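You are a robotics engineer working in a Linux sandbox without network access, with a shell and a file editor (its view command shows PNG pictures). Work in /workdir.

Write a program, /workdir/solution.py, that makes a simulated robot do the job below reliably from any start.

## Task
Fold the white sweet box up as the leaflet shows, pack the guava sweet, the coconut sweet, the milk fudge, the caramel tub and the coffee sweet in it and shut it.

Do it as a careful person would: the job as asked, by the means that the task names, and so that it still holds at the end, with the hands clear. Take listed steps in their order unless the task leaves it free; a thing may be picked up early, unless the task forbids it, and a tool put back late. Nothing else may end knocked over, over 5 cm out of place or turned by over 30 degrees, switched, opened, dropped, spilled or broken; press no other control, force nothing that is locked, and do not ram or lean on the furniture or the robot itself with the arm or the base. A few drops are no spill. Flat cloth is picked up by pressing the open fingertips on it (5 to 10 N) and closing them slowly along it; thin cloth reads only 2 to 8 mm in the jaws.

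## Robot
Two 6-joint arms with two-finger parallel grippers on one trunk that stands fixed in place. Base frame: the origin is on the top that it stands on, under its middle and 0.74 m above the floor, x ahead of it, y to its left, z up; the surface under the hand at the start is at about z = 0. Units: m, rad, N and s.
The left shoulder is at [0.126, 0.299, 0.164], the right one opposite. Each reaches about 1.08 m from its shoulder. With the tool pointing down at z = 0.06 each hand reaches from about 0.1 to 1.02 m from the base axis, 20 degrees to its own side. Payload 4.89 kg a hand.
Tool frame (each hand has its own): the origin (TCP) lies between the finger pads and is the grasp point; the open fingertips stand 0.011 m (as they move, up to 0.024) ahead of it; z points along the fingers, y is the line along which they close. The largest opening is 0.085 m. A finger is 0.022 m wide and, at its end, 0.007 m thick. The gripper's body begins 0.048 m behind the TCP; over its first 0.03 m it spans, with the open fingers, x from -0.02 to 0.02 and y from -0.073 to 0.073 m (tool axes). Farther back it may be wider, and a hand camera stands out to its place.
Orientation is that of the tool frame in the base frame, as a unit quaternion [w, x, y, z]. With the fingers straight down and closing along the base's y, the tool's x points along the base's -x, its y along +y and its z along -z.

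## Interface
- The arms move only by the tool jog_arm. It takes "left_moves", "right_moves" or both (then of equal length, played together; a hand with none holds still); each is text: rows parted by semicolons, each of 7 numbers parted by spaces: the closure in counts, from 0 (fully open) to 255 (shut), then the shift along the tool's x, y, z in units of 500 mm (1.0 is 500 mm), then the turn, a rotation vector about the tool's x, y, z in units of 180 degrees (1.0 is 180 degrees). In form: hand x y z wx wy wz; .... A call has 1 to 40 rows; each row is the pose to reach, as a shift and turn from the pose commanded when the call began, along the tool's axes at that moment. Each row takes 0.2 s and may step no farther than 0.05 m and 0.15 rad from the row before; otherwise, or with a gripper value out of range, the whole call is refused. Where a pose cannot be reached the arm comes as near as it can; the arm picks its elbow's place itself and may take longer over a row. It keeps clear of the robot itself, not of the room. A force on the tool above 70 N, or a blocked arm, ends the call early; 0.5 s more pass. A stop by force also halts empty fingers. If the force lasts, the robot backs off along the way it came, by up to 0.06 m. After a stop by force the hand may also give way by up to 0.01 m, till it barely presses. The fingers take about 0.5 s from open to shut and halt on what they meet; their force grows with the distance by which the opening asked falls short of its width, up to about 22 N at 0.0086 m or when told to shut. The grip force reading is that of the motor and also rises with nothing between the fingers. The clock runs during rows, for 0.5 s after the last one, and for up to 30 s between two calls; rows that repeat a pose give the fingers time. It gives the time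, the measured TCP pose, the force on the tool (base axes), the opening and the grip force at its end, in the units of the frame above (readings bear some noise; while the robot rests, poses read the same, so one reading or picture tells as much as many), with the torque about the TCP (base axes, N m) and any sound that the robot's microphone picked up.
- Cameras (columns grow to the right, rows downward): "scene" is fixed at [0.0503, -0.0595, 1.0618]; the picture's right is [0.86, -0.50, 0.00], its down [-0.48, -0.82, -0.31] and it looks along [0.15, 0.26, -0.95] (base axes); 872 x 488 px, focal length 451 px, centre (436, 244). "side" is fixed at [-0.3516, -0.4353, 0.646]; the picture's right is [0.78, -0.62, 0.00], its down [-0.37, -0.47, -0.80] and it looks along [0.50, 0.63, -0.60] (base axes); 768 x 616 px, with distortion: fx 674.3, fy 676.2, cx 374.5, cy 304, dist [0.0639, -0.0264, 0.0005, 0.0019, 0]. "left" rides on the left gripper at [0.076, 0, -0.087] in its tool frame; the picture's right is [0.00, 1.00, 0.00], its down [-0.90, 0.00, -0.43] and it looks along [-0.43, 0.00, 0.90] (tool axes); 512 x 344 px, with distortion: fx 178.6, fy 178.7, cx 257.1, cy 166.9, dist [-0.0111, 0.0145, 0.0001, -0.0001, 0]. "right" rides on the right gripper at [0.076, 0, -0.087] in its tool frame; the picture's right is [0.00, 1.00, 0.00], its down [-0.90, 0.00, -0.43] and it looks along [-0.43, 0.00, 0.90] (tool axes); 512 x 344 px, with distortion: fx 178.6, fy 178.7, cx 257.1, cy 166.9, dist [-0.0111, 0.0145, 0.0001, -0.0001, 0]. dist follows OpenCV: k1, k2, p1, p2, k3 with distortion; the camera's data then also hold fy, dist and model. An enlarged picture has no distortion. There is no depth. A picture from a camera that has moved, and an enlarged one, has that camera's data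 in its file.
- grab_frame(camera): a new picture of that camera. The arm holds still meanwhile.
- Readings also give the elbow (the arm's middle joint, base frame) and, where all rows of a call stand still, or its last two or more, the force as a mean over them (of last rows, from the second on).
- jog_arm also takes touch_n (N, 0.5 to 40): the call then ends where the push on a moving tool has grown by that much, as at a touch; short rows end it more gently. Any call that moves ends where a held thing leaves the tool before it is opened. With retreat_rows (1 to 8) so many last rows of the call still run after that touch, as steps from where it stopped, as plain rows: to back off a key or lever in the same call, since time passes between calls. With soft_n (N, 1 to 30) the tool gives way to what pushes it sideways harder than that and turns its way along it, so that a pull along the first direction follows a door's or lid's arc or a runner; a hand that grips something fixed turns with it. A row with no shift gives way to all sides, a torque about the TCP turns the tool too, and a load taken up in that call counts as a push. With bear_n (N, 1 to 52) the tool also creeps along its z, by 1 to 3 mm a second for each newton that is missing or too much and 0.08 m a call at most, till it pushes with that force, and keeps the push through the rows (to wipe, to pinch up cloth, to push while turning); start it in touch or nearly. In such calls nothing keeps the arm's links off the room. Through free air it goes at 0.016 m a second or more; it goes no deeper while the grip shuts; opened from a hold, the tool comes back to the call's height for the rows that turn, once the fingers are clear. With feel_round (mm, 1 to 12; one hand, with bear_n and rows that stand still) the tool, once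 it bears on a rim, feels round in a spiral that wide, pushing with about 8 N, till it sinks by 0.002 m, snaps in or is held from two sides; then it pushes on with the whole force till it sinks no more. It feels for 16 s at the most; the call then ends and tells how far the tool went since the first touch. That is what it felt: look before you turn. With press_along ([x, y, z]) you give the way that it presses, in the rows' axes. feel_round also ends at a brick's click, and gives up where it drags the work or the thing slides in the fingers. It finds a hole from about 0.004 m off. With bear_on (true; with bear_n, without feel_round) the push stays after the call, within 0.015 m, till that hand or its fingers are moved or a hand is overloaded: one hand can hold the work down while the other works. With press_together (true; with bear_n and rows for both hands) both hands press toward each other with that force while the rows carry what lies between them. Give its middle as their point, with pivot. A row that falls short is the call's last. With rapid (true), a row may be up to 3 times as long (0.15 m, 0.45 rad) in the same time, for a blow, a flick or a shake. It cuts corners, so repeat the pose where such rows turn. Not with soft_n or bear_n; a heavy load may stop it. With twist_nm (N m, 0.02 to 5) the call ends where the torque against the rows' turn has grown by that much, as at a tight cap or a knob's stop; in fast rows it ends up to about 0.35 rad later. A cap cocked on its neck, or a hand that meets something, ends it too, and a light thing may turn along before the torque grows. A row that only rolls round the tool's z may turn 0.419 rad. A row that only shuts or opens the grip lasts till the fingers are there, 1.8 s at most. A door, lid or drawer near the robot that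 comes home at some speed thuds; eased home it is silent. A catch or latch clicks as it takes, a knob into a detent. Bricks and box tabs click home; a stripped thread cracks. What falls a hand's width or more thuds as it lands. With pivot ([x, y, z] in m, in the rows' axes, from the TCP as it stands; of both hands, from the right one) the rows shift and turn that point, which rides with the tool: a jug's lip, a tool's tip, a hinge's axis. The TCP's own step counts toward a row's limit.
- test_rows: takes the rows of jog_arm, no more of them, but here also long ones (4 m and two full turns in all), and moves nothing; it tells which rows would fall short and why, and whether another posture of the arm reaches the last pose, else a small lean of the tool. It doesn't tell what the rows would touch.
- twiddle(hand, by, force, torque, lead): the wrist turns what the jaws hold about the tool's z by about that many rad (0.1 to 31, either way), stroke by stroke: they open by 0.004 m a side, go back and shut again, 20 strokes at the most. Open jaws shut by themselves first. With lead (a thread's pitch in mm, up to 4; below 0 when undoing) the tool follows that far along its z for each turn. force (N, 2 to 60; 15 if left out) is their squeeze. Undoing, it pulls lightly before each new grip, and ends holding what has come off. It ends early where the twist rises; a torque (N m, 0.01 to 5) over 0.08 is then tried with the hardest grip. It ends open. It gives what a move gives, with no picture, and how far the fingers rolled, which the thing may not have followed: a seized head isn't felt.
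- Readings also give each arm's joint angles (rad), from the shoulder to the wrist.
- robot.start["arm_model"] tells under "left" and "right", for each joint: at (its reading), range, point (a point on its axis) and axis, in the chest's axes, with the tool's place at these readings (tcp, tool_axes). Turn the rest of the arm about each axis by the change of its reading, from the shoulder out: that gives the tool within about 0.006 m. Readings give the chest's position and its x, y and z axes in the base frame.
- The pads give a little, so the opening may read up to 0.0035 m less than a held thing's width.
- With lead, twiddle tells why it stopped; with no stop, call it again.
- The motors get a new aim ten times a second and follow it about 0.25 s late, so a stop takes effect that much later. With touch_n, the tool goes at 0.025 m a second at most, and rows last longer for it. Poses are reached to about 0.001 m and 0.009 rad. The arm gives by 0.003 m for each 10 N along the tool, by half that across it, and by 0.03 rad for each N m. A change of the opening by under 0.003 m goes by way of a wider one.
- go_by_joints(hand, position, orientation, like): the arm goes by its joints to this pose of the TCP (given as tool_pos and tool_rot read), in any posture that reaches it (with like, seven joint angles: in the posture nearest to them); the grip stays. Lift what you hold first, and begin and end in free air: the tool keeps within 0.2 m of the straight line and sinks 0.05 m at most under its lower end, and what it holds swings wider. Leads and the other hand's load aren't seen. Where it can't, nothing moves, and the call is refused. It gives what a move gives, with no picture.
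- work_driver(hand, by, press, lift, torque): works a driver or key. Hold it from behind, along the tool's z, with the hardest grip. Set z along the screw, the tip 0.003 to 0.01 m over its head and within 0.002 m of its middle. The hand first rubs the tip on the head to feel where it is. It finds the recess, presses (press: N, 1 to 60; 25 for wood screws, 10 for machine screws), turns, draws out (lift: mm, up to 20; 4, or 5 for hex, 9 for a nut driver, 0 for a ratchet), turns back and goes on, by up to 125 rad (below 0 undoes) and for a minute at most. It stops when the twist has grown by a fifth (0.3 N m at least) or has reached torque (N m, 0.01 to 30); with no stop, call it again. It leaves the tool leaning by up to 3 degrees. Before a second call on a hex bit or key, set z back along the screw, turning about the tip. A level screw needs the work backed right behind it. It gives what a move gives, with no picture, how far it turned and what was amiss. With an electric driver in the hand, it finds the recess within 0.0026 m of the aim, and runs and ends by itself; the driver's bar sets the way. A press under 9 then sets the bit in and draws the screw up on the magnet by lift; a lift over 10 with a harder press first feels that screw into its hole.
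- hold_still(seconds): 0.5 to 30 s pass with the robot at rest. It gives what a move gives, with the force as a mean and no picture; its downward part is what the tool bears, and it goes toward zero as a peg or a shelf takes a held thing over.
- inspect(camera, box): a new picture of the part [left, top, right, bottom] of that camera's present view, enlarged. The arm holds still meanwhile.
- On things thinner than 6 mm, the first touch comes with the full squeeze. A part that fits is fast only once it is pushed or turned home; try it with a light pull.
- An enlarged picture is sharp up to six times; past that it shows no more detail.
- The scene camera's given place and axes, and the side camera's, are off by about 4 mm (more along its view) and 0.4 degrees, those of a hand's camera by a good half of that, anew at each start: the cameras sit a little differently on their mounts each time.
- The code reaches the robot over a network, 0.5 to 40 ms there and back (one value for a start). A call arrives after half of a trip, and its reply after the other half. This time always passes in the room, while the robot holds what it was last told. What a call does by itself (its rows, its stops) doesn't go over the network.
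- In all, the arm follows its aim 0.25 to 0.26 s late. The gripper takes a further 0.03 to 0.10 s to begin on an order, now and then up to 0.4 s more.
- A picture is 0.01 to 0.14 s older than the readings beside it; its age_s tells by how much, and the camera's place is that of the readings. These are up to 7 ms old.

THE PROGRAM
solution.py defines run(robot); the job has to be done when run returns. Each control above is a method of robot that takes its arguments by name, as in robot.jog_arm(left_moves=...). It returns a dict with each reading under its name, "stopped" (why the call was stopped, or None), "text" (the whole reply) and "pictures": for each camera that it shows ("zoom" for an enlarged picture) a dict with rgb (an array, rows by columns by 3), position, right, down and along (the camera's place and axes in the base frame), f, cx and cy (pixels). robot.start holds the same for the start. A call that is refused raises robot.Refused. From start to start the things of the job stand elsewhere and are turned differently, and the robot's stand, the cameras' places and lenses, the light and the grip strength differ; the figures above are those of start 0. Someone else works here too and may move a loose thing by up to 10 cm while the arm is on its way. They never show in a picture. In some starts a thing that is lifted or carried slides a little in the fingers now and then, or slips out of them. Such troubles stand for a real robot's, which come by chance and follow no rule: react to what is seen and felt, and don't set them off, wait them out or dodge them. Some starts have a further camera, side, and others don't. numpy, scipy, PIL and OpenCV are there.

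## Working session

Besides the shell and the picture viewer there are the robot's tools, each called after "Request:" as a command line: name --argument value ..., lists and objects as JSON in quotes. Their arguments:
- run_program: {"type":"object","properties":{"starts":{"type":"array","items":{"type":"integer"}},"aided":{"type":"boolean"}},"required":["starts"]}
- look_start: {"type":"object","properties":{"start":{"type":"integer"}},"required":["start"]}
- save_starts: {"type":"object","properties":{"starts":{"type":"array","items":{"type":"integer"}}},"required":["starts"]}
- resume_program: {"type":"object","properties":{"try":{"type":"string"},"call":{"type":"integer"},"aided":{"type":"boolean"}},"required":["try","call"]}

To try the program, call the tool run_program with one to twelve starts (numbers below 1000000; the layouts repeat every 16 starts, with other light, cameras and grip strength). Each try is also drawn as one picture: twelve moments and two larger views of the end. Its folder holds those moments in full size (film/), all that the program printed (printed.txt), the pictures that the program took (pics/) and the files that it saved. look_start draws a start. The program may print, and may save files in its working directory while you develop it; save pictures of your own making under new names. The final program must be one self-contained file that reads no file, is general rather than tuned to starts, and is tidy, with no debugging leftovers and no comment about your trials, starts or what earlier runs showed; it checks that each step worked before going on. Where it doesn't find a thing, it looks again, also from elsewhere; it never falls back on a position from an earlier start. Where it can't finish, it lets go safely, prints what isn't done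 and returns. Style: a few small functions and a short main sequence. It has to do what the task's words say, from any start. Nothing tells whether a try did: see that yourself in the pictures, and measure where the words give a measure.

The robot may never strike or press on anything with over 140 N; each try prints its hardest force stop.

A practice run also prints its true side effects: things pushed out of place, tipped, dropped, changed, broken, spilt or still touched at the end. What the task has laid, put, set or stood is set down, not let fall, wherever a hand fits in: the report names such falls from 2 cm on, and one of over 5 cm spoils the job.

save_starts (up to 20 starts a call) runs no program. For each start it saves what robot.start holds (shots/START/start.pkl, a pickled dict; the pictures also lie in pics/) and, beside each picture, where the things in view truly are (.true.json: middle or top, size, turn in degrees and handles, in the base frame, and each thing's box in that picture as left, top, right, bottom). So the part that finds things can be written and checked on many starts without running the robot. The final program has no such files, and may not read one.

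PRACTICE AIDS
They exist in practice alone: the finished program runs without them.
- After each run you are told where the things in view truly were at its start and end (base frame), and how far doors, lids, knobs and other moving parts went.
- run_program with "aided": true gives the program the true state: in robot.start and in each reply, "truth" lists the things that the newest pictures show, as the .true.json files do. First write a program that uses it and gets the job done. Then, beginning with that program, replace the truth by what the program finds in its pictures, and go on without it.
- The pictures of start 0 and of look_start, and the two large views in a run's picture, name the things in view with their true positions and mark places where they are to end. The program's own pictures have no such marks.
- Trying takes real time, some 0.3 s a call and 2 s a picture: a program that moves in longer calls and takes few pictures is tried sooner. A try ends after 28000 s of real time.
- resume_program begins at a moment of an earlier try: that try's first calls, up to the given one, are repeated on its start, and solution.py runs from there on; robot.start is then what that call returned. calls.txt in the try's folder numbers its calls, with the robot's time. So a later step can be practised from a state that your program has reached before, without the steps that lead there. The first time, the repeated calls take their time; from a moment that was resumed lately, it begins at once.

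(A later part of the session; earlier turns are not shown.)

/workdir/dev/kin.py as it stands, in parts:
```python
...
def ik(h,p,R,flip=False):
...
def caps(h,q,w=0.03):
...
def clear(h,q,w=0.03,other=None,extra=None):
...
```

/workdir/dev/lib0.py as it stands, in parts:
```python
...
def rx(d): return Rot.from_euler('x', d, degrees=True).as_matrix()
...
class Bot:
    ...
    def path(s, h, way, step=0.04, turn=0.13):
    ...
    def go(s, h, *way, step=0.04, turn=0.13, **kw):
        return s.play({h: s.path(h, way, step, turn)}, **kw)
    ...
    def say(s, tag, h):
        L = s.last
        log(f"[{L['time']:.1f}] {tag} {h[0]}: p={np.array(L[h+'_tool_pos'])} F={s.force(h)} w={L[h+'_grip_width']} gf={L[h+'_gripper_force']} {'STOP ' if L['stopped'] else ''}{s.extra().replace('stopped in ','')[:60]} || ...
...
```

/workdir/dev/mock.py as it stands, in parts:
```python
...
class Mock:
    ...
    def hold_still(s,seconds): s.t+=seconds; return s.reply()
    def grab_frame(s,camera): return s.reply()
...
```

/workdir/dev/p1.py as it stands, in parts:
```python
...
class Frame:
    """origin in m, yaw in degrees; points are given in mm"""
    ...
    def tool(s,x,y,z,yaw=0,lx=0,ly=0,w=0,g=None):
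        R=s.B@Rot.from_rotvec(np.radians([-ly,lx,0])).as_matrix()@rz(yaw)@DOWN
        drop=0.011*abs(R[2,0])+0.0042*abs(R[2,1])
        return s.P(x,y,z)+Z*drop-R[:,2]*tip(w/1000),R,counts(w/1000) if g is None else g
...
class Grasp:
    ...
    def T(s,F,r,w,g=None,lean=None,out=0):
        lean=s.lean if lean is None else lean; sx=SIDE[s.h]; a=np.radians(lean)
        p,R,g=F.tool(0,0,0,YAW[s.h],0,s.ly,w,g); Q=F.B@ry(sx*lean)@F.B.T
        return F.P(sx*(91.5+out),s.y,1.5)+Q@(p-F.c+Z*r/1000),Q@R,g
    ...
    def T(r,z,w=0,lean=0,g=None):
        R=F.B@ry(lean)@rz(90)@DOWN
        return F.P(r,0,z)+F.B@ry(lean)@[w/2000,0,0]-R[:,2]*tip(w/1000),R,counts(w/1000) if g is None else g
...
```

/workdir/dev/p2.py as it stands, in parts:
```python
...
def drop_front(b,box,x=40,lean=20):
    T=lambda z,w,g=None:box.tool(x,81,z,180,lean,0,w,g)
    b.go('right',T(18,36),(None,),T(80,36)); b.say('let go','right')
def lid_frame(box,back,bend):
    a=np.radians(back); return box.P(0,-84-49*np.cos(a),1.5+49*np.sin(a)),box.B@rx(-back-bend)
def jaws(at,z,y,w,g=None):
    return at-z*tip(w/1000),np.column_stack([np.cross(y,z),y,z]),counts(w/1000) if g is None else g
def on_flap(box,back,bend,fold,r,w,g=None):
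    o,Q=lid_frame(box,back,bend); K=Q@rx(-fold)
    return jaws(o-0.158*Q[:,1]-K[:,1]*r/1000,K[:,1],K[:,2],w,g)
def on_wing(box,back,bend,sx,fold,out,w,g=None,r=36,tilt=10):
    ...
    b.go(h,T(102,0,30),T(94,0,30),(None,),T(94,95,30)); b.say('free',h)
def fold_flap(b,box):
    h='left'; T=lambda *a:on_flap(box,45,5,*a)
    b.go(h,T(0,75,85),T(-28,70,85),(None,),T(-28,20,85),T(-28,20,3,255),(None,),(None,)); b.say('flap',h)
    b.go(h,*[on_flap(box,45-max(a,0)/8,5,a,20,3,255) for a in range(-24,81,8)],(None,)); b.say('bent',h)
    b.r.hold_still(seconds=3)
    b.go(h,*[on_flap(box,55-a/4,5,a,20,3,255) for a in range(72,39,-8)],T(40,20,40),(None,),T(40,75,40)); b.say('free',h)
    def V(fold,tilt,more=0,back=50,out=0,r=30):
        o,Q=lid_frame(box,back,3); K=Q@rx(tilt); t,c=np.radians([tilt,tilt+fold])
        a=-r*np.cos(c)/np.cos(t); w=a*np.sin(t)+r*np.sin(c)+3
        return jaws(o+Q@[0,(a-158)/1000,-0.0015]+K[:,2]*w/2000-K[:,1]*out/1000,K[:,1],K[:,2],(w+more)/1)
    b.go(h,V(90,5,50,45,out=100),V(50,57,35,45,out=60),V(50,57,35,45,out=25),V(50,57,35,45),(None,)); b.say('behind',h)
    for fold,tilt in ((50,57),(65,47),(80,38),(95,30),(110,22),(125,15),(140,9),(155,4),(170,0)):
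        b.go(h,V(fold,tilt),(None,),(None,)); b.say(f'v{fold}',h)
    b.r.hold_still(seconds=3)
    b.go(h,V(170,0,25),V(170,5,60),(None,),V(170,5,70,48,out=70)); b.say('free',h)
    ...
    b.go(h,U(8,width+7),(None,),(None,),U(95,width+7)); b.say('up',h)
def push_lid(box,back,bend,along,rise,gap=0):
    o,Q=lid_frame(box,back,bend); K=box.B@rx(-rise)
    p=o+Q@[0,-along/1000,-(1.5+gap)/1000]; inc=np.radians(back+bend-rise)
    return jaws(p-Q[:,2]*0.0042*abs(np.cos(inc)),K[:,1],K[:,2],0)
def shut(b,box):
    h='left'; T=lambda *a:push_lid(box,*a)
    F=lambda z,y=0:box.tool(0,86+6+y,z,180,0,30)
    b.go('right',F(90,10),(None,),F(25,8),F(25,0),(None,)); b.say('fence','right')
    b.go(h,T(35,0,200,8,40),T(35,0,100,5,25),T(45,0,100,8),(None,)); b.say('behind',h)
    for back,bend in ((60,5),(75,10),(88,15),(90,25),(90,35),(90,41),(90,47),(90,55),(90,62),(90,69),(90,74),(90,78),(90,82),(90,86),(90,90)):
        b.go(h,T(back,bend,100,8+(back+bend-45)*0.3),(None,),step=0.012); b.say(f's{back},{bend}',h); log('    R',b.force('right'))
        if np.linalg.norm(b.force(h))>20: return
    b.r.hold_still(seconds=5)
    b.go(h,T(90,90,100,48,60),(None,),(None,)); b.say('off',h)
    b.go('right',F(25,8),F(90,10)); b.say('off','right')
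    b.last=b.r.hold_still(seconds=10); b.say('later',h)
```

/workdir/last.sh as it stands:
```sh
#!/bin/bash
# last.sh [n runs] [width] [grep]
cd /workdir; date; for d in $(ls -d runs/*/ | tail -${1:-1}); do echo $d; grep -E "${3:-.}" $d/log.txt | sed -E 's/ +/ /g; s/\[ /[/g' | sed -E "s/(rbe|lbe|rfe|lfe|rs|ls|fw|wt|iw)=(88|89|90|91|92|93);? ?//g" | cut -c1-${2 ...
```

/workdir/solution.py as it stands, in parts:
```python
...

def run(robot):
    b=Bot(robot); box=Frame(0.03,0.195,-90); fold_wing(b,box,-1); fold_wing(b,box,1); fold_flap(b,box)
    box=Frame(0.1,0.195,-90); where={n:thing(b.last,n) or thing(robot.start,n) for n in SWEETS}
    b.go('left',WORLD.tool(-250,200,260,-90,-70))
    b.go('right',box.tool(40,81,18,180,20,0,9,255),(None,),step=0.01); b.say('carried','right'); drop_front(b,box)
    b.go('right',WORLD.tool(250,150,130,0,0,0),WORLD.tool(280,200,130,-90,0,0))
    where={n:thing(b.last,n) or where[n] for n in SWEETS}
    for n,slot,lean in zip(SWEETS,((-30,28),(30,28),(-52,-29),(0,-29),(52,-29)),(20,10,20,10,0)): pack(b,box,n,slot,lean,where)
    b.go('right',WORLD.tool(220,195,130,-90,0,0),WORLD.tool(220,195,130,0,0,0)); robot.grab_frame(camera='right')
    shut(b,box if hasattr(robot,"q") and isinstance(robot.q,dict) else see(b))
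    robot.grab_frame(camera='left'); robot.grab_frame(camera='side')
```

```bash
cd /workdir/dev; cat > k6.py <<'E'
import sys; sys.path.insert(0,'/workdir/dev')
exec(open('lib0.py').read()); exec(open('p1.py').read()); exec(open('p2.py').read())
import kin
def ev(h,p,R,w,O=None):
    q=kin.ik(h,p,R); return kin.clear(h,q,w,O),q
for bx,by in ((0.03,0.195),(0.0,0.195),(0.03,0.175),(0.06,0.195)):
  box=Frame(bx,by,-90)
  for lean in (20,35):
    p,R,_=box.tool(40,81,18,180,lean,0,9); c,q=ev('right',p,R,0.009); O=kin.caps('right',q,0.009); print('box',bx,by,'R lean',lean,c)
    for bw,l in ((20,0),(10,0),(0,0),(0,-10),(0,-20)):
      for off in (-40,0,40):
        out=[]
        for f in (60,90,110,120,130,140,150):
            p,R,_=on_flap(box,bw,l,f,22,3); p=p+box.B[:,0]*off/1000
            c,q=ev('left',p,R,0.003,O); out.append(f"{f}:{c[0]:.3f} {c[1]:13s}")
        if lean==35 or bx==0.03: print('  ',bw,l,off,' '.join(out))
E
python3 k6.py | head -64
```

```text
box 0.03 0.195 R lean 20 (np.float64(0.055462783701272056), 'cam/bracket')
   20 0 -40 60:0.086 cam/w1        90:0.082 cam/w1        110:0.025 cam/shoulder  120:-0.011 cam/shoulder  130:-0.031 cam/shoulder  140:-0.028 cam/shoulder  150:-0.500 J3           
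   20 0 0 60:0.085 cam/w1        90:0.081 cam/w1        110:0.055 w1/base       120:0.031 cam/shoulder  130:0.010 cam/shoulder  140:0.003 cam/shoulder  150:0.010 cam/shoulder 
   20 0 40 60:0.084 cam/w1        90:0.080 cam/w1        110:0.080 cam/w1        120:0.066 w1/base       130:0.034 w3/w3(o)      140:0.006 w3/w3(o)      150:-0.025 w3/palm(o)   
   10 0 -40 60:0.088 cam/w1        90:0.084 cam/w1        110:0.039 w1/base       120:0.003 w1/base       130:-0.500 J3            140:-0.500 J3            150:-0.500 J3           
   10 0 0 60:0.087 cam/w1        90:0.083 cam/w1        110:0.069 w1/base       120:0.036 w1/base       130:0.013 w1/base       140:0.005 w1/base       150:0.014 w1/base      
   10 0 40 60:0.085 cam/w1        90:0.082 cam/w1        110:0.080 cam/w1        120:0.071 w1/base       130:0.051 w1/base       140:0.036 w3/w3(o)      150:-0.003 w3/palm(o)   
   0 0 -40 60:0.083 palm/table    90:0.085 cam/w1        110:0.065 w1/base       120:0.022 w1/base       130:-0.500 J3            140:-0.500 J3            150:-0.500 J3           
   0 0 0 60:0.083 palm/table    90:0.084 cam/w1        110:0.082 cam/w1        120:0.055 w1/base       130:0.023 w1/base       140:-0.500 J3            150:-0.500 J3           
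   0 0 40 60:0.083 palm/table    90:0.083 cam/w1        110:0.081 cam/w1        120:0.079 w1/w3(o)      130:0.061 w2/upper      140:0.043 w2/upper      150:0.022 w3/palm(o)   
   0 -10 -40 60:0.039 palm/table    90:0.082 palm/table    110:0.082 palm/table    120:0.053 w1/base       130:0.011 w1/base       140:-0.500 J3            150:-0.500 J3           
   0 -10 0 60:0.039 palm/table    90:0.082 palm/table    110:0.082 palm/table    120:0.070 palm/table    130:0.046 w1/base       140:0.016 w2/shoulder   150:-0.500 J3           
   0 -10 40 60:0.039 palm/table    90:0.082 palm/table    110:0.082 cam/w1        120:0.070 palm/table    130:0.056 palm/table    140:0.039 palm/table    150:0.020 palm/table   
   0 -20 -40 60:-0.006 palm/table    90:0.044 palm/table    110:0.064 palm/table    120:0.056 palm/table    130:0.042 w1/base       140:-0.500 J3            150:-0.500 J3           
   0 -20 0 60:-0.006 palm/table    90:0.044 palm/table    110:0.064 palm/table    120:0.056 palm/table    130:0.044 palm/table    140:0.029 palm/table    150:0.008 w2/shoulder  
   0 -20 40 60:-0.006 palm/table    90:0.044 palm/table    110:0.064 palm/table    120:0.056 palm/table    130:0.044 palm/table    140:0.029 palm/table    150:0.012 palm/table   
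box 0.03 0.195 R lean 35 (np.float64(0.045769736882420836), 'cam/bracket')
   20 0 -40 60:0.086 cam/w1        90:0.082 cam/w1        110:0.025 cam/shoulder  120:-0.011 cam/shoulder  130:-0.031 cam/shoulder  140:-0.028 cam/shoulder  150:-0.500 J3           
   20 0 0 60:0.085 cam/w1        90:0.081 cam/w1        110:0.055 w1/base       120:0.031 cam/shoulder  130:0.010 cam/shoulder  140:0.003 cam/shoulder  150:0.010 cam/shoulder 
   20 0 40 60:0.084 cam/w1        90:0.080 cam/w1        110:0.080 cam/w1        120:0.066 w1/base       130:0.056 cam/shoulder  140:0.027 w2/palm(o)    150:-0.005 w2/palm(o)   
   10 0 -40 60:0.088 cam/w1        90:0.084 cam/w1        110:0.039 w1/base       120:0.003 w1/base       130:-0.500 J3            140:-0.500 J3            150:-0.500 J3           
   10 0 0 60:0.087 cam/w1        90:0.083 cam/w1        110:0.069 w1/base       120:0.036 w1/base       130:0.013 w1/base       140:0.005 w1/base       150:0.014 w1/base      
   10 0 40 60:0.085 cam/w1        90:0.082 cam/w1        110:0.080 cam/w1        120:0.071 w1/base       130:0.051 w1/base       140:0.043 w1/base       150:0.012 w2/palm(o)   
   0 0 -40 60:0.083 palm/table    90:0.085 cam/w1        110:0.065 w1/base       120:0.022 w1/base       130:-0.500 J3            140:-0.500 J3            150:-0.500 J3           
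   0 0 0 60:0.083 palm/table    90:0.084 cam/w1        110:0.082 cam/w1        120:0.055 w1/base       130:0.023 w1/base       140:-0.500 J3            150:-0.500 J3           
   0 0 40 60:0.083 palm/table    90:0.083 cam/w1        110:0.081 cam/w1        120:0.080 cam/w1        130:0.061 w2/upper      140:0.043 w2/upper      150:0.028 palm/table   
   0 -10 -40 60:0.039 palm/table    90:0.082 palm/table    110:0.082 palm/table    120:0.053 w1/base       130:0.011 w1/base       140:-0.500 J3            150:-0.500 J3           
   0 -10 0 60:0.039 palm/table    90:0.082 palm/table    110:0.082 palm/table    120:0.070 palm/table    130:0.046 w1/base       140:0.016 w2/shoulder   150:-0.500 J3           
   0 -10 40 60:0.039 palm/table    90:0.082 palm/table    110:0.082 cam/w1        120:0.070 palm/table    130:0.056 palm/table    140:0.039 palm/table    150:0.020 palm/table   
   0 -20 -40 60:-0.006 palm/table    90:0.044 palm/table    110:0.064 palm/table    120:0.056 palm/table    130:0.042 w1/base       140:-0.500 J3            150:-0.500 J3           
   0 -20 0 60:-0.006 palm/table    90:0.044 palm/table    110:0.064 palm/table    120:0.056 palm/table    130:0.044 palm/table    140:0.029 palm/table    150:0.008 w2/shoulder  
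   0 -20 40 60:-0.006 palm/table    90:0.044 palm/table    110:0.064 palm/table    120:0.056 palm/table    130:0.044 palm/table    140:0.029 palm/table    150:0.012 palm/table   
box 0.0 0.195 R lean 20 (np.float64(0.03205028112478163), 'cam/bracket')
box 0.0 0.195 R lean 35 (np.float64(0.017628654151767436), 'cam/bracket')
   20 0 -40 60:0.087 cam/w1        90:0.084 cam/w1        110:0.033 w1/base       120:0.003 w1/base       130:-0.500 J3            140:-0.500 J3            150:-0.500 J3           
   20 0 0 60:0.086 cam/w1        90:0.083 cam/w1        110:0.062 w1/base       120:0.033 w1/base       130:0.017 w1/base       140:0.019 w1/base       150:0.030 w2/palm(o)   
   20 0 40 60:0.085 cam/w1        90:0.082 cam/w1        110:0.080 cam/w1        120:0.068 w1/base       130:0.053 w1/base       140:0.028 w2/palm(o)    150:-0.006 w2/palm(o)   
   10 0 -40 60:0.089 cam/w1        90:0.085 cam/w1        110:0.056 w1/base       120:0.015 w1/base       130:-0.500 J3            140:-0.500 J3            150:-0.500 J3           
   10 0 0 60:0.087 cam/w1        90:0.084 cam/w1        110:0.082 cam/w1        120:0.048 w1/base       130:0.019 w1/base       140:-0.500 J3            150:0.007 w1/base      
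   10 0 40 60:0.086 cam/w1        90:0.083 cam/w1        110:0.081 cam/w1        120:0.081 cam/w1        130:0.058 w1/base       140:0.044 w2/upper      150:0.013 w2/palm(o)   
   0 0 -40 60:0.083 palm/table    90:0.086 cam/w1        110:0.084 cam/w1        120:0.044 w1/base       130:0.004 w1/base       140:-0.500 J3            150:-0.500 J3           
   0 0 0 60:0.083 palm/table    90:0.085 cam/w1        110:0.083 cam/w1        120:0.074 w2/upper      130:0.039 w1/base       140:0.013 w2/shoulder   150:-0.500 J3           
   0 0 40 60:0.083 palm/table    90:0.084 cam/w1        110:0.082 cam/w1        120:0.082 cam/w1        130:0.066 palm/table    140:0.048 palm/table    150:0.028 palm/table   
   0 -10 -40 60:0.039 palm/table    90:0.082 palm/table    110:0.082 palm/table    120:0.070 palm/table    130:0.035 w1/base       140:-0.500 J3            150:-0.500 J3           
   0 -10 0 60:0.039 palm/table    90:0.082 palm/table    110:0.082 palm/table    120:0.070 palm/table    130:0.056 palm/table    140:0.033 w2/shoulder   150:0.009 w2/shoulder  
   0 -10 40 60:0.039 palm/table    90:0.082 palm/table    110:0.082 palm/table    120:0.070 palm/table    130:0.056 palm/table    140:0.039 palm/table    150:0.020 palm/table   
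   0 -20 -40 60:-0.006 palm/table    90:0.044 palm/table    110:0.064 palm/table    120:0.056 palm/table    130:0.044 palm/table    140:0.025 w2/shoulder   150:-0.500 J3           
   0 -20 0 60:-0.006 palm/table    90:0.044 palm/table    110:0.064 palm/table    120:0.056 palm/table    130:0.044 palm/table    140:0.029 palm/table    150:0.012 palm/table   
   0 -20 40 60:-0.006 palm/table    90:0.044 palm/table    110:0.064 palm/table    120:0.056 palm/table    130:0.044 palm/table    140:0.029 palm/table    150:0.012 palm/table   
box 0.03 0.175 R lean 20 (np.float64(0.04861136491695092), 'cam/bracket')
   20 0 -40 60:0.085 cam/w1        90:0.081 cam/w1        110:0.041 w1/base       120:0.010 cam/shoulder  130:-0.012 cam/shoulder  140:-0.016 cam/shoulder  150:-0.005 cam/shoulder 
   20 0 0 60:0.084 cam/w1        90:0.081 cam/w1        110:0.070 w1/base       120:0.049 w1/base       130:0.033 cam/shoulder  140:0.025 cam/shoulder  150:0.010 w3/palm(o)   
   20 0 40 60:0.083 cam/w1        90:0.080 cam/w1        110:0.080 cam/w1        120:0.068 w3/w3(o)      130:0.034 w3/w3(o)      140:0.006 w3/w3(o)      150:-0.025 w3/palm(o)   
   10 0 -40 60:0.087 cam/w1        90:0.083 cam/w1        110:0.053 w1/base       120:0.019 w1/base       130:-0.500 J3            140:-0.500 J3            150:-0.500 J3           
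   10 0 0 60:0.086 cam/w1        90:0.082 cam/w1        110:0.080 cam/w1        120:0.053 w1/base       130:0.032 w1/base       140:0.024 w1/base       150:0.022 w2/palm(o)   
   10 0 40 60:0.085 cam/w1        90:0.081 cam/w1        110:0.080 cam/w1        120:0.080 cam/w1        130:0.070 w3/w3(o)      140:0.036 w3/w3(o)      150:-0.003 w3/palm(o)   
   0 0 -40 60:0.083 palm/table    90:0.085 cam/w1        110:0.079 w1/base       120:0.038 w1/base       130:0.004 w1/base       140:-0.500 J3            150:-0.500 J3           
   0 0 0 60:0.083 palm/table    90:0.083 cam/w1        110:0.081 cam/w1        120:0.072 w1/base       130:0.042 w1/base       140:0.022 w1/base       150:0.017 w2/upper     
   0 0 40 60:0.083 palm/table    90:0.082 cam/w1        110:0.081 cam/w1        120:0.080 cam/w1        130:0.066 palm/table    140:0.048 palm/table    150:0.022 w3/palm(o)   
   0 -10 -40 60:0.039 palm/table    90:0.082 palm/table    110:0.082 palm/table    120:0.068 w1/base       130:0.028 w1/base       140:-0.500 J3            150:-0.500 J3           
   0 -10 0 60:0.039 palm/table    90:0.082 palm/table    110:0.082 palm/table    120:0.070 palm/table    130:0.056 palm/table    140:0.035 w2/shoulder   150:0.017 w2/shoulder  
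   0 -10 40 60:0.039 palm/table    90:0.082 palm/table    110:0.081 cam/w1        120:0.070 palm/table    130:0.056 palm/table    140:0.039 palm/table    150:0.020 palm/table   
   0 -20 -40 60:-0.006 palm/table    90:0.044 palm/table    110:0.064 palm/table    120:0.056 palm/table    130:0.044 palm/table    140:0.018 w2/shoulder   150:-0.500 J3           
   0 -20 0 60:-0.006 palm/table    90:0.044 palm/table    110:0.064 palm/table    120:0.056 palm/table    130:0.044 palm/table    140:0.029 palm/table    150:0.012 palm/table   
```

```bash
cd /workdir; python3 - <<'E'
s=open('dev/p2.py').read()
s=s.replace('''def on_flap(box,back,bend,fold,r,w,g=None):
    o,Q=lid_frame(box,back,bend); K=Q@rx(-fold)
    return jaws(o-0.158*Q[:,1]-K[:,1]*r/1000,K[:,1],K[:,2],w,g)''','''def on_flap(box,back,bend,fold,r,w,g=None,x=0):
    o,Q=lid_frame(box,back,bend); K=Q@rx(-fold)
    return jaws(o+Q@[x/1000,-0.158,0]-K[:,1]*r/1000,K[:,1],K[:,2],w,g)''')
a=s.index("def fold_flap"); e=s.index("SWEETS=")
s=s[:a]+'''def fold_flap(b,box,top=140,dwell=8):
    h='left'; T=lambda back,*a:on_flap(box,back,3,*a,x=40)
    b.go(h,T(42,0,75,85),T(42,-32,70,85),(None,),T(42,-32,22,85),T(42,-32,22,3,255),(None,),(None,)); b.say('flap',h)
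    for seg in (range(-24,97,8),(104,112,120),(127,134),(top,)):
        b.go(h,*[T(np.interp(a,(0,90),(42,4)),a,22,3,255) for a in seg],(None,),turn=0.14); b.say(f'bent{seg[-1]}',h)
    b.r.hold_still(seconds=dwell)
    b.go(h,*[T(np.interp(a,(90,120),(30,4)),a,22,3,255) for a in range(top-6,89,-5)],T(30,90,22,40),(None,),T(32,85,75,40)); b.say('free',h)
def crease_flap(b,box,dwell=2):
    h='left'
    def V(fold,tilt,more=0,back=50,out=0,r=30):
        o,Q=lid_frame(box,back,3); K=Q@rx(tilt); t,c=np.radians([tilt,tilt+fold])
        a=-r*np.cos(c)/np.cos(t); w=a*np.sin(t)+r*np.sin(c)+3+more
        return jaws(o+Q@[0,(a-158)/1000,-0.0015]+K[:,2]*w/2000-K[:,1]*out/1000,K[:,1],K[:,2],w)
    b.go(h,V(120,-30,40,45,out=90),V(80,45,40,35,out=70),V(80,45,40,30,out=25),V(80,45,40,50),(None,)); b.say('behind',h)
    b.go(h,*[V(80,45,m) for m in (30,20,10,0)],(None,)); b.say('fork',h)
    for fold,tilt in ((100,35),(120,22),(140,10),(155,4),(170,0)):
        b.go(h,V(fold,tilt),(None,),(None,)); b.say(f'v{fold}',h)
    b.r.hold_still(seconds=dwell)
    b.go(h,V(170,0,25),V(170,5,50),(None,),V(170,5,60,48,out=70)); b.say('free',h)
'''+s[e:]
s=s.replace("def push_lid(box,back,bend,along,rise,gap=0):","def push_lid(box,back,bend,along,rise,gap=0,x=25):").replace("p=o+Q@[0,-along/1000,-(1.5+gap)/1000]","p=o+Q@[x/1000,-along/1000,-(1.5+gap)/1000]")
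s=s.replace("b.go(h,T(35,0,200,8,40),T(35,0,100,5,25),T(45,0,100,8),(None,))","b.go(h,T(35,0,230,8,0),T(30,0,210,8,30),T(30,0,100,5,15),T(45,0,100,8),(None,))")
open('dev/p2.py','w').write(s)
open('dev/e23.py','w').write('''
def run(robot):
    b=Bot(robot); box=Frame(0.03,0.195,-90); fold_flap(b,box); crease_flap(b,box)
    box=Frame(0.08,0.195,-90)
    b.go('right',box.tool(40,81,18,180,20,0,9,255),(None,),step=0.01); b.say('carried','right'); drop_front(b,box)
    shut(b,box)
    robot.grab_frame(camera='left'); robot.grab_frame(camera='side')
''')
E
cat dev/lib0.py dev/p1.py dev/p2.py dev/e23.py > solution.py; grep -n "^1[01][0-9] " runs/036_start12/calls.txt; cd dev; python3 mock.py 036_start12:271.5 2>&1 | tail -40
```

```text
100:100 218.2 s jog_arm
101:101 222.1 s jog_arm
102:102 223.1 s jog_arm
103:103 224.0 s jog_arm
104:104 225.0 s jog_arm
105:105 225.9 s jog_arm
106:106 238.4 s hold_still
107:107 240.4 s jog_arm
108:108 242.6 s jog_arm
109:109 246.9 s jog_arm
110:110 251.0 s jog_arm
111:111 251.9 s jog_arm
112:112 252.9 s jog_arm
113:113 253.8 s jog_arm
114:114 254.9 s jog_arm
115:115 267.4 s hold_still
116:116 269.4 s jog_arm
117:117 271.5 s jog_arm
118:118 276.4 s jog_arm
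119:119 280.6 s jog_arm
TIGHT 18 (0.03, 'palm/table', 'left', 10, ((-0.167), (0.17), (0.058))) ['run:347', 'shut:334', 'go:61']
start 036_start12:271.5 time 82 calls 35
```

Request:
resume_program --try "036_start12" --call 117 --aided true

```text
start 12: the program ran to its end; ended at 358 s after 41 calls; force stops 0; side effects: none; picture: runs/037_start12/film.png
truly, at the start (base frame, m): white sweet box middle [0.085, 0.176, 0.002], turned -179.0 degrees; guava sweet middle [0.299, 0.297, 0.018], turned -86.0 degrees; white sweet box inside top [0.085, 0.175, 0.003], turned -179.0 degrees; coconut sweet middle [0.299, 0.207, 0.018], turned -90.0 degrees; milk fudge middle [0.298, 0.117, 0.018], turned -96.0 degrees; caramel tub middle [0.298, 0.027, 0.018], turned -90.0 degrees; coffee sweet middle [0.298, -0.063, 0.018], turned -87.0 degrees; sweet box leaflet middle [0.513, 0.045, 0.133], turned -73.0 degrees; yellow face cloth middle [0.356, 0.613, 0.02], its own corners [[0.258, 0.627, 0.003], [0.335, 0.555, 0.003], [0.529, 0.632, 0.003], [0.325, 0.723, 0.005]], 34% lying open; sweets board middle [0.298, 0.117, 0.005], turned -90.0 degrees; white sweet box left front ear middle [0.2, 0.288, 0.002], turned to -0.0 degrees (shut 90.0, open 0.0); white sweet box left back ear middle [0.203, 0.07, 0.002], turned to 0.0 degrees (shut 90.0, open 0.0); white sweet box left lid wing middle [0.195, -0.037, 0.002], turned to 0.0 degrees (shut 90.0, open 0.0)
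truly, at the end (base frame, m): white sweet box middle [0.08, 0.193, 0.002], turned 90.0 degrees; guava sweet middle [0.299, 0.297, 0.018], turned -86.0 degrees; white sweet box inside top [0.079, 0.193, 0.003], turned 90.0 degrees; coconut sweet middle [0.299, 0.207, 0.018], turned -90.0 degrees; milk fudge middle [0.298, 0.117, 0.018], turned -96.0 degrees; caramel tub middle [0.298, 0.027, 0.018], turned -90.0 degrees; coffee sweet middle [0.298, -0.063, 0.018], turned -87.0 degrees; white sweet box wall top middle [0.161, 0.194, 0.051], turned to 87.4 degrees (shut 90.0, open 0.0); white sweet box front wall middle [0.165, 0.194, 0.026], turned to 89.4 degrees (shut 90.0, open 0.0); white sweet box inner wall middle [0.157, 0.194, 0.027], turned to 91.8 degrees (shut 90.0, open 0.0); white sweet box right front ear middle [0.161, 0.256, 0.026], turned to 89.6 degrees (shut 90.0, open 0.0); white sweet box left side middle [0.081, 0.102, 0.026], turned to 90.1 degrees (shut 90.0, open 0.0); white sweet box left back ear middle [0.001, 0.129, 0.026], turned to 92.8 degrees (shut 90.0, open 0.0); white sweet box right side middle [0.08, 0.285, 0.026], turned to 90.2 degrees (shut 90.0, open 0.0); white sweet box right back ear middle [0.0, 0.257, 0.026], turned to 91.3 degrees (shut 90.0, open 0.0); white sweet box back wall middle [-0.028, 0.193, 0.005], turned to 7.8 degrees (shut 90.0, open 0.0)
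truly, parts that move: white sweet box left front ear turns from 90 (shut) to 0 (open) degrees: -0 at the start, -0 to 89.6 on the way, 89.6 at the end; white sweet box left back ear turns from 90 (shut) to 0 (open) degrees: 0 at the start, 0 to 93 on the way, 92.8 at the end; white sweet box left lid wing turns from 90 (shut) to 0 (open) degrees: 0 at the start, 0 to 148.7 on the way, 88.8 at the end; white sweet box wall top turns from 90 (shut) to 0 (open) degrees: 87.9 at the start, 87.3 to 87.9 on the way, 87.4 at the end; white sweet box inner wall turns from 90 (shut) to 0 (open) degrees: 92.7 at the start, 91.8 to 92.7 on the way, 91.8 at the end; white sweet box front wall turns from 90 (shut) to 0 (open) degrees: 89.5 at the start, 89.4 to 89.9 on the way, 89.4 at the end; white sweet box lid flap turns from 90 (shut) to 0 (open) degrees: -8.7 at the start, -62.8 to 140.3 on the way, 85 at the end; white sweet box left side turns from 90 (shut) to 0 (open) degrees: 90.2 at the start, 90.1 to 90.2 on the way, 90.1 at the end
```

```bash
cd /workdir; ./last.sh 1 220 | grep -vE "\] (grip|above|down|up) "
```

```text
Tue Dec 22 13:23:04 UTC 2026
runs/037_start12/
restored /workdir/runs/036_start12/states.txt
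[276.7] flap l: p=[-0.2463 0.157 0.1547] F=[0.8 -0.5 0.9] w=0.0028 gf=33.4 || BOX [30, 195, 2] 90 t0; lf=-31; l=2; llw=89
[280.6] bent96 l: p=[-0.2489 0.1566 0.0688] F=[-2.9 0.3 0.9] w=0.0028 gf=33.6 || BOX [31, 195, 2] 90 t0; lf=96; llw=89; l=2; 
[282.1] bent120 l: p=[-0.2324 0.1553 0.0595] F=[-3.9 0.9 1.1] w=0.0031 gf=33.6 || BOX [30, 195, 2] 90 t0; lf=120; llw=89; l=2; 
[283.2] bent134 l: p=[-0.2247 0.1556 0.0519] F=[-3.3 0.1 1.1] w=0.0031 gf=33.4 || BOX [30, 195, 2] 90 t0; lf=134; llw=89; l=2; 
[284.2] bent140 l: p=[-0.2222 0.1559 0.0484] F=[-3.7 1.8 0.9] w=0.0028 gf=33.4 || BOX [31, 195, 2] 90 t0; lf=140; llw=89; l=2; 
[295.9] free l: p=[-0.1768 0.1552 0.202 ] F=[-0.1 -0.7 -0.3] w=0.0396 gf=0.0 || BOX [30, 195, 2] 90 t0; lf=83; llw=89; 
[301.0] behind l: p=[-0.1724 0.1963 0.1866] F=[-0.7 0.3 0.2] w=0.0851 gf=0.2 || BOX [30, 195, 2] 90 t0; lf=106; l=4; rlw=91
[302.6] fork l: p=[-0.1854 0.1955 0.1683] F=[-0.9 0.1 1. ] w=0.0452 gf=0.2 || BOX [30, 195, 2] 90 t0; lf=105; l=4; rlw=91
[303.9] v100 l: p=[-0.1821 0.1951 0.1681] F=[-0.7 1.1 0. ] w=0.039 gf=0.1 || BOX [30, 195, 2] 90 t0; lf=96; l=3; rlw=91
[305.3] v120 l: p=[-0.1792 0.1951 0.1693] F=[-0.2 -0.6 0. ] w=0.0312 gf=0.1 || BOX [30, 195, 2] 90 t0; lf=83; l=2; rlw=91
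[306.6] v140 l: p=[-0.1755 0.1955 0.1678] F=[-0.1 -0.2 -1.2] w=0.0233 gf=0.0 || BOX [30, 195, 2] 90 t0; lf=83; l=2; rlw=91
[307.8] v155 l: p=[-0.1748 0.1957 0.1646] F=[0.4 -0.2 -1.1] w=0.0152 gf=0.1 || BOX [30, 195, 2] 90 t0; lf=83; l=2; rlw=91
[308.9] v170 l: p=[-0.1754 0.1955 0.1615] F=[0.4 -0.1 -0.8] w=0.0088 gf=0.1 || BOX [30, 195, 2] 90 t0; lf=83; l=2; rlw=91
[313.0] free l: p=[-0.2063 0.1943 0.2216] F=[0.4 0.8 0. ] w=0.0686 gf=0.0 || BOX [30, 195, 2] 90 t0; lf=83; 
[314.8] carried r: p=[0.1615 0.1469 0.0445] F=[0.2 -0.8 0.5] w=0.0098 gf=38.6 || BOX [81, 194, 2] 90 t0; lf=83; 
[316.1] let go r: p=[0.163 0.1475 0.1043] F=[0. -0.6 -0.8] w=0.0364 gf=0.1 || BOX [81, 194, 2] 90 t0; wt=87; lf=83; 
[318.7] fence r: p=[0.1835 0.1949 0.0488] F=[-0.1 -0.7 0.4] w=0.0 gf=28.5 || BOX [80, 194, 2] 90 t0; wt=87; lf=83
[322.1] behind l: p=[-0.1373 0.1709 0.1055] F=[-0.6 -0.4 0. ] w=0.0001 gf=27.5 || BOX [81, 194, 8] 90 t4; wt=87; llw=89; lf=85; rlw=91
[323.8] s60,5 l: p=[-0.0972 0.1707 0.1384] F=[0. 0.7 0.7] w=0.0001 gf=28.1 || BOX [81, 194, 6] 90 t3; wt=87; llw=89; 
 R [-0.8 -0.1 -0.1]
[325.6] s75,10 l: p=[-0.0501 0.1716 0.156 ] F=[0.6 -0.1 0. ] w=0.0001 gf=28.0 || BOX [81, 194, 5] 90 t3; wt=87; 
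 R [-0.1 -0.2 0.2]
[327.1] s88,15 l: p=[-0.0069 0.1716 0.1573] F=[0. 0.2 -0.2] w=0.0001 gf=27.5 || BOX [81, 194, 5] 90 t2; wt=87; 
 R [0.6 0.3 -0.1]
[328.3] s90,25 l: p=[0.0164 0.1708 0.1526] F=[-1. 0.2 0. ] w=0.0001 gf=28.2 || BOX [81, 194, 4] 90 t2; wt=87; 
 R [-0.4 0.7 0.5]
[329.4] s90,35 l: p=[0.032 0.1695 0.1453] F=[-0.8 0.2 0.1] w=0.0001 gf=27.5 || BOX [81, 194, 4] 90 t2; wt=87; 
 R [1.3 -0.4 0.2]
[330.4] s90,41 l: p=[0.0409 0.17 0.1391] F=[0.2 0.2 0. ] w=0.0001 gf=28.4 || BOX [81, 194, 4] 90 t2; wt=87; 
 R [1.6 0.1 0.1]
[331.3] s90,47 l: p=[0.0489 0.1703 0.1347] F=[0.9 -0.8 0.5] w=0.0001 gf=27.5 || BOX [81, 194, 4] 90 t2; wt=87; 
 R [-0.2 0.1 -0.2]
[332.5] s90,55 l: p=[0.0566 0.1697 0.1244] F=[1. -0.5 -0.1] w=0.0001 gf=27.5 || BOX [80, 194, 4] 90 t2; wt=87; 
 R [0.4 0. -0.1]
[333.4] s90,62 l: p=[0.0624 0.1692 0.1151] F=[0.6 -0.8 0.4] w=0.0001 gf=28.4 || BOX [80, 194, 4] 90 t2; wt=87; 
 R [0.4 0.2 -0.7]
[334.4] s90,69 l: p=[0.0682 0.1691 0.1052] F=[0.5 0.3 0.4] w=0.0001 gf=27.7 || BOX [80, 194, 4] 90 t2; wt=87; 
 R [-0.5 -0.1 -0.7]
[335.3] s90,74 l: p=[0.0725 0.1696 0.0974] F=[0.9 0.9 0.9] w=0.0001 gf=27.9 || BOX [80, 194, 4] 90 t2; wt=87; 
 R [0.3 0.2 0.1]
[336.3] s90,78 l: p=[0.0751 0.1688 0.0908] F=[0.4 0.1 0.3] w=0.0001 gf=28.0 || BOX [80, 194, 4] 90 t2; wt=87; 
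 R [0.2 -0.1 0.1]
[337.2] s90,82 l: p=[0.0763 0.1685 0.0846] F=[0.1 0.9 -0.2] w=0.0001 gf=27.9 || BOX [80, 194, 4] 90 t2; wt=87; 
 R [-0.8 -0.5 0.4]
[338.2] s90,86 l: p=[0.0777 0.1695 0.0778] F=[-0.3 0.2 0.3] w=0.0001 gf=28.4 || BOX [80, 194, 4] 90 t2; wt=87; 
 R [-0.2 -0.5 0.7]
[339.1] s90,90 l: p=[0.0795 0.1688 0.0722] F=[-0.1 0.1 0.7] w=0.0001 gf=28.0 || BOX [80, 194, 4] 90 t2; wt=87; 
 R [0.5 -0.8 0.3]
[346.0] off l: p=[0.0804 0.1726 0.1331] F=[0.4 -0.5 0.3] w=0.0001 gf=28.3 || BOX [80, 193, 3] 90 t1; wt=87; 
[347.2] off r: p=[0.1925 0.1951 0.1157] F=[0.9 -0.5 -0.1] w=0.0 gf=28.8 || BOX [80, 193, 2] 90 t0; wt=87; 
[357.7] later l: p=[0.0804 0.1725 0.133 ] F=[-0.2 0. -0.2] w=0.0001 gf=27.7 || BOX [80, 193, 2] 90 t0; wt=87; 
```

```bash
cd /workdir; python3 - <<'E'
s=open('dev/p2.py').read()
s=s.replace("b.go(h,V(120,-30,40,45,out=90),V(80,45,40,35,out=70),V(80,45,40,30,out=25),V(80,45,40,50),(None,))","b.go(h,V(120,-30,40,30,out=110),V(100,10,45,10,out=110),V(130,0,55,0,out=70),V(130,0,55,0),V(110,20,50,25),V(80,45,40,50),(None,))")
s=s.replace("b.go(h,T(35,0,230,8,0),T(30,0,210,8,30),T(30,0,100,5,15),T(45,0,100,8),(None,))","b.go(h,T(35,0,250,8,0),T(0,0,230,0,10),T(0,0,140,0,10),T(20,0,120,0),T(45,0,100,8),(None,))")
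open('dev/p2.py','w').write(s)
e=open('dev/e23.py').read().replace("fold_flap(b,box); ","")
open('dev/e23.py','w').write(e)
E
cat dev/lib0.py dev/p1.py dev/p2.py dev/e23.py > solution.py; grep -n " 295" runs/037_start12/calls.txt; cd dev; python3 mock.py 037_start12:295.9 2>&1 | tail -40
```

```text
124:124 295.9 s jog_arm
TIGHT 1 (0.008, 'palm/table', 'left', 20, ((-0.252), (0.196), (0.048))) ['run:344', 'crease_flap:310', 'go:61']
TIGHT 12 (-0.048, 'palm/table', 'left', 10, ((-0.307), (0.171), (-0.014))) ['run:347', 'shut:334', 'go:61']
start 037_start12:295.9 time 61 calls 29
```

Request:
resume_program --try "037_start12" --call 124 --aided true

```text
start 12: the program ran to its end; ended at 361 s after 34 calls; force stops 0; side effects: sweet box lid is still touched; picture: runs/038_start12/film.png
truly, at the start (base frame, m): white sweet box middle [0.085, 0.176, 0.002], turned -179.0 degrees; guava sweet middle [0.299, 0.297, 0.018], turned -86.0 degrees; white sweet box inside top [0.085, 0.175, 0.003], turned -179.0 degrees; coconut sweet middle [0.299, 0.207, 0.018], turned -90.0 degrees; milk fudge middle [0.298, 0.117, 0.018], turned -96.0 degrees; caramel tub middle [0.298, 0.027, 0.018], turned -90.0 degrees; coffee sweet middle [0.298, -0.063, 0.018], turned -87.0 degrees; sweet box leaflet middle [0.513, 0.045, 0.133], turned -73.0 degrees; yellow face cloth middle [0.356, 0.613, 0.02], its own corners [[0.258, 0.627, 0.003], [0.335, 0.555, 0.003], [0.529, 0.632, 0.003], [0.325, 0.723, 0.005]], 34% lying open; sweets board middle [0.298, 0.117, 0.005], turned -90.0 degrees; white sweet box left front ear middle [0.2, 0.288, 0.002], turned to -0.0 degrees (shut 90.0, open 0.0); white sweet box left back ear middle [0.203, 0.07, 0.002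], turned to 0.0 degrees (shut 90.0, open 0.0); white sweet box left lid wing middle [0.195, -0.037, 0.002], turned to 0.0 degrees (shut 90.0, open 0.0)
truly, at the end (base frame, m): white sweet box middle [0.08, 0.192, 0.002], turned 92.0 degrees; guava sweet middle [0.299, 0.297, 0.018], turned -86.0 degrees; white sweet box inside top [0.078, 0.192, 0.003], turned 92.0 degrees; coconut sweet middle [0.299, 0.207, 0.018], turned -90.0 degrees; milk fudge middle [0.298, 0.117, 0.018], turned -96.0 degrees; caramel tub middle [0.298, 0.027, 0.018], turned -90.0 degrees; coffee sweet middle [0.298, -0.063, 0.018], turned -87.0 degrees; white sweet box lid middle [0.06, 0.191, 0.088], turned to 67.8 degrees (shut 90.0, open 0.0); white sweet box lid flap middle [0.136, 0.194, 0.106], turned to 98.7 degrees (shut 90.0, open 0.0); white sweet box wall top middle [0.161, 0.195, 0.051], turned to 87.5 degrees (shut 90.0, open 0.0); white sweet box left lid wing middle [0.075, 0.104, 0.073], turned to 88.8 degrees (shut 90.0, open 0.0); white sweet box front wall middle [0.164, 0.195, 0.026], turned to 89.4 degrees (shut 90.0, open 0.0); white sweet box inner wall middle [0.157, 0.195, 0.027], turned to 91.7 degrees (shut 90.0, open 0.0); white sweet box right lid wing middle [0.069, 0.278, 0.073], turned to 91.2 degrees (shut 90.0, open 0.0); white sweet box left side middle [0.083, 0.101, 0.026], turned to 90.1 degrees (shut 90.0, open 0.0); white sweet box back wall middle [-0.007, 0.189, 0.026], turned to 83.9 degrees (shut 90.0, open 0.0)
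truly, parts that move: white sweet box left front ear turns from 90 (shut) to 0 (open) degrees: -0 at the start, -0 to 89.6 on the way, 89.6 at the end; white sweet box left back ear turns from 90 (shut) to 0 (open) degrees: 0 at the start, 0 to 93 on the way, 93 at the end; white sweet box left lid wing turns from 90 (shut) to 0 (open) degrees: 0 at the start, 0 to 88.9 on the way, 88.8 at the end; white sweet box wall top turns from 90 (shut) to 0 (open) degrees: 87.9 at the start, 87.5 to 87.9 on the way, 87.5 at the end; white sweet box inner wall turns from 90 (shut) to 0 (open) degrees: 92.7 at the start, 91.7 to 92.7 on the way, 91.7 at the end; white sweet box front wall turns from 90 (shut) to 0 (open) degrees: 89.5 at the start, 89.4 to 89.8 on the way, 89.4 at the end; white sweet box left side turns from 90 (shut) to 0 (open) degrees: 90.1 at the start, 90.1 to 90.1 on the way, 90.1 at the end; white sweet box lid flap turns from 90 (shut) to 0 (open) degrees: -34.7 at the start, -34.7 to 172 on the way, 98.7 at the end
```

```bash
cd /workdir; ./last.sh 1 220 | grep -vE "\] (grip|above|down|up) "
```

```text
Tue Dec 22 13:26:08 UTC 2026
runs/038_start12/
restored /workdir/runs/037_start12/states.txt
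[302.0] behind l: p=[-0.1749 0.1954 0.187 ] F=[0.4 -0.7 0.6] w=0.085 gf=0.1 || BOX [30, 195, 2] 90 t0; lf=83; l=5; rlw=91; llw=89
[303.6] fork l: p=[-0.1853 0.1949 0.1702] F=[-0.5 0.2 0.3] w=0.0451 gf=0.1 || BOX [30, 195, 2] 90 t0; lf=83; l=6; rlw=91; llw=89
[304.9] v100 l: p=[-0.1816 0.1946 0.1682] F=[-0.5 -0.3 0.2] w=0.0391 gf=0.3 || BOX [30, 195, 2] 90 t0; lf=98; l=6; llw=89; rlw=91
[306.3] v120 l: p=[-0.1792 0.194 0.169 ] F=[-1.2 -0.4 1.3] w=0.0317 gf=1.2 || BOX [30, 195, 2] 90 t0; lf=116; l=6; llw=89; rlw=91
[308.1] v140 l: p=[-0.1764 0.195 0.1674] F=[-1.8 -0.5 0.9] w=0.0213 gf=2.3 || BOX [30, 195, 2] 90 t0; lf=140; l=7; llw=89; rlw=91
[309.7] v155 l: p=[-0.1756 0.1941 0.1657] F=[-0.1 -0.2 0.4] w=0.0182 gf=0.1 STOP row 3 (left hand): the held thing left the tool; the command || BOX [30, 195, 2] 90 t0; lf=148; l=7; llw=89; rlw=91
[310.9] v170 l: p=[-0.1762 0.1952 0.1628] F=[-2.6 -0.6 3. ] w=0.0068 gf=9.8 || BOX [30, 195, 2] 90 t0; lf=172; l=7; llw=89; rlw=91
[314.9] free l: p=[-0.2073 0.1958 0.2225] F=[-0.8 -0.1 0.3] w=0.0688 gf=0.1 || BOX [30, 195, 2] 90 t0; lf=99
[316.9] carried r: p=[0.1608 0.1468 0.0444] F=[-0.4 0. 2.1] w=0.0098 gf=38.9 || BOX [80, 194, 2] 90 t0; lf=99; 
[318.2] let go r: p=[0.1614 0.1489 0.1065] F=[-0.6 -0.1 0.1] w=0.0361 gf=0.0 || BOX [80, 195, 2] 90 t0; lf=99; 
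[320.8] fence r: p=[0.1843 0.1952 0.0474] F=[0.1 0.5 0.1] w=0.0001 gf=28.8 || BOX [80, 195, 2] 90 t0; lf=99; 
[325.1] behind l: p=[-0.1361 0.171 0.1058] F=[-0.1 0. -0.2] w=0.0 gf=29.1 || BOX [80, 195, 2] 90 t0; l=4; lf=99; llw=89; rlw=91; 
[326.9] s60,5 l: p=[-0.0985 0.1705 0.1371] F=[-0.6 -0.8 -1.5] w=0.0 gf=29.3 || BOX [79, 195, 3] 90 t1; l=6; lf=99; llw=89; rlw=91; bw=57
 R [2. 0.7 0.4]
[328.6] s75,10 l: p=[-0.0513 0.1702 0.1558] F=[-0.2 0. 0.9] w=0.0 gf=28.8 || BOX [79, 195, 4] 90 t2; l=8; lf=99; llw=89; rlw=91; bw=74
 R [1.9 0.6 -0.7]
[330.2] s88,15 l: p=[-0.0078 0.1705 0.1575] F=[-0.3 1.1 0.1] w=0.0 gf=29.1 || BOX [79, 195, 4] 90 t1; l=10; lf=99; llw=89; rlw=91; bw=90
 R [0. -0.4 0.6]
[331.4] s90,25 l: p=[0.0155 0.1693 0.1534] F=[-1.6 0.3 0.9] w=0.0 gf=29.0 || BOX [79, 194, 4] 91 t2; l=23; lf=99; llw=89; rlw=91; bw=91
 R [0.5 -0.5 -0.1]
[332.5] s90,35 l: p=[0.0302 0.1695 0.1461] F=[-1.7 -0.4 1. ] w=0.0 gf=29.5 || BOX [79, 194, 4] 91 t2; l=33; llw=89; lf=99; rlw=91; bw=91
 R [0.6 0.3 -0.2]
[333.4] s90,41 l: p=[0.0375 0.1686 0.1411] F=[-1.4 0.9 0.1] w=0.0 gf=29.1 || BOX [79, 193, 4] 92 t2; l=38; llw=89; lf=99; rlw=91; bw=91
 R [1.3 0.1 0. ]
[334.4] s90,47 l: p=[0.0457 0.1684 0.1347] F=[-1.4 -0.7 0.3] w=0.0 gf=29.0 || BOX [79, 193, 4] 92 t2; l=45; llw=89; lf=99; bw=91; rlw=91
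 R [2.2 0.4 0.3]
[335.6] s90,55 l: p=[0.0551 0.1686 0.1245] F=[-2. -0.3 0.6] w=0.0 gf=29.5 || BOX [80, 193, 3] 92 t1; l=53; llw=89; lf=99; bw=91; 
 R [1.4 0.1 0.7]
[336.5] s90,62 l: p=[0.063 0.1686 0.1148] F=[0.1 0.2 1.2] w=0.0 gf=29.8 || BOX [80, 192, 2] 92 t0; l=61; lf=99; llw=89; bw=90; 
 R [0.8 0. 0.4]
[337.4] s90,69 l: p=[0.0688 0.1684 0.1046] F=[-1. -0.1 1. ] w=0.0 gf=29.3 || BOX [80, 192, 2] 92 t0; l=68; lf=99; llw=89; bw=90
 R [0.5 0.7 0.3]
[338.4] s90,74 l: p=[0.0726 0.1686 0.0976] F=[-0.7 -1.6 1.2] w=0.0 gf=29.4 || BOX [80, 192, 2] 92 t0; l=73; lf=99; llw=89; bw=90
 R [0.8 -0.4 0.7]
[339.4] s90,78 l: p=[0.0747 0.169 0.0913] F=[0.3 -0.4 1. ] w=0.0 gf=29.5 || BOX [80, 192, 2] 92 t0; l=77; lf=99; llw=89; bw=91
 R [-0.4 1.3 -0.4]
[340.3] s90,82 l: p=[0.077 0.1701 0.0857] F=[0.2 -0.3 1.1] w=0.0 gf=29.1 || BOX [80, 192, 2] 92 t0; lf=99; l=81; llw=89; bw=90
 R [0.9 1.5 0.1]
[341.2] s90,86 l: p=[0.0785 0.1696 0.0786] F=[-0.5 0.7 0.6] w=0.0 gf=29.7 || BOX [80, 192, 2] 92 t0; l=86; lf=99; llw=89; bw=90
 R [-0.3 -0.3 -0.1]
[342.2] s90,90 l: p=[0.079 0.1704 0.0713] F=[0.2 1.4 1.1] w=0.0 gf=29.1 || BOX [80, 192, 2] 92 t0; l=90; lf=99; llw=89; bw=90
 R [0. 0.3 0.7]
 SHORT left 0.0048 
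[349.1] off l: p=[0.0811 0.17 0.1277] F=[-0.2 -0.5 0.5] w=0.0 gf=29.3 || BOX [80, 192, 2] 92 t0; l=68; lf=99; llw=89; rlw=91; 
[350.2] off r: p=[0.1935 0.195 0.1093] F=[0.7 0.1 -0.2] w=0.0001 gf=28.7 || BOX [80, 192, 2] 92 t0; l=68; lf=99; llw=89; rlw=91; 
[360.8] later l: p=[0.0811 0.1699 0.1276] F=[-0.1 0.3 0.6] w=0.0 gf=29.3 || BOX [80, 192, 2] 92 t0; l=68; lf=99; llw=89; rlw=91; 
```

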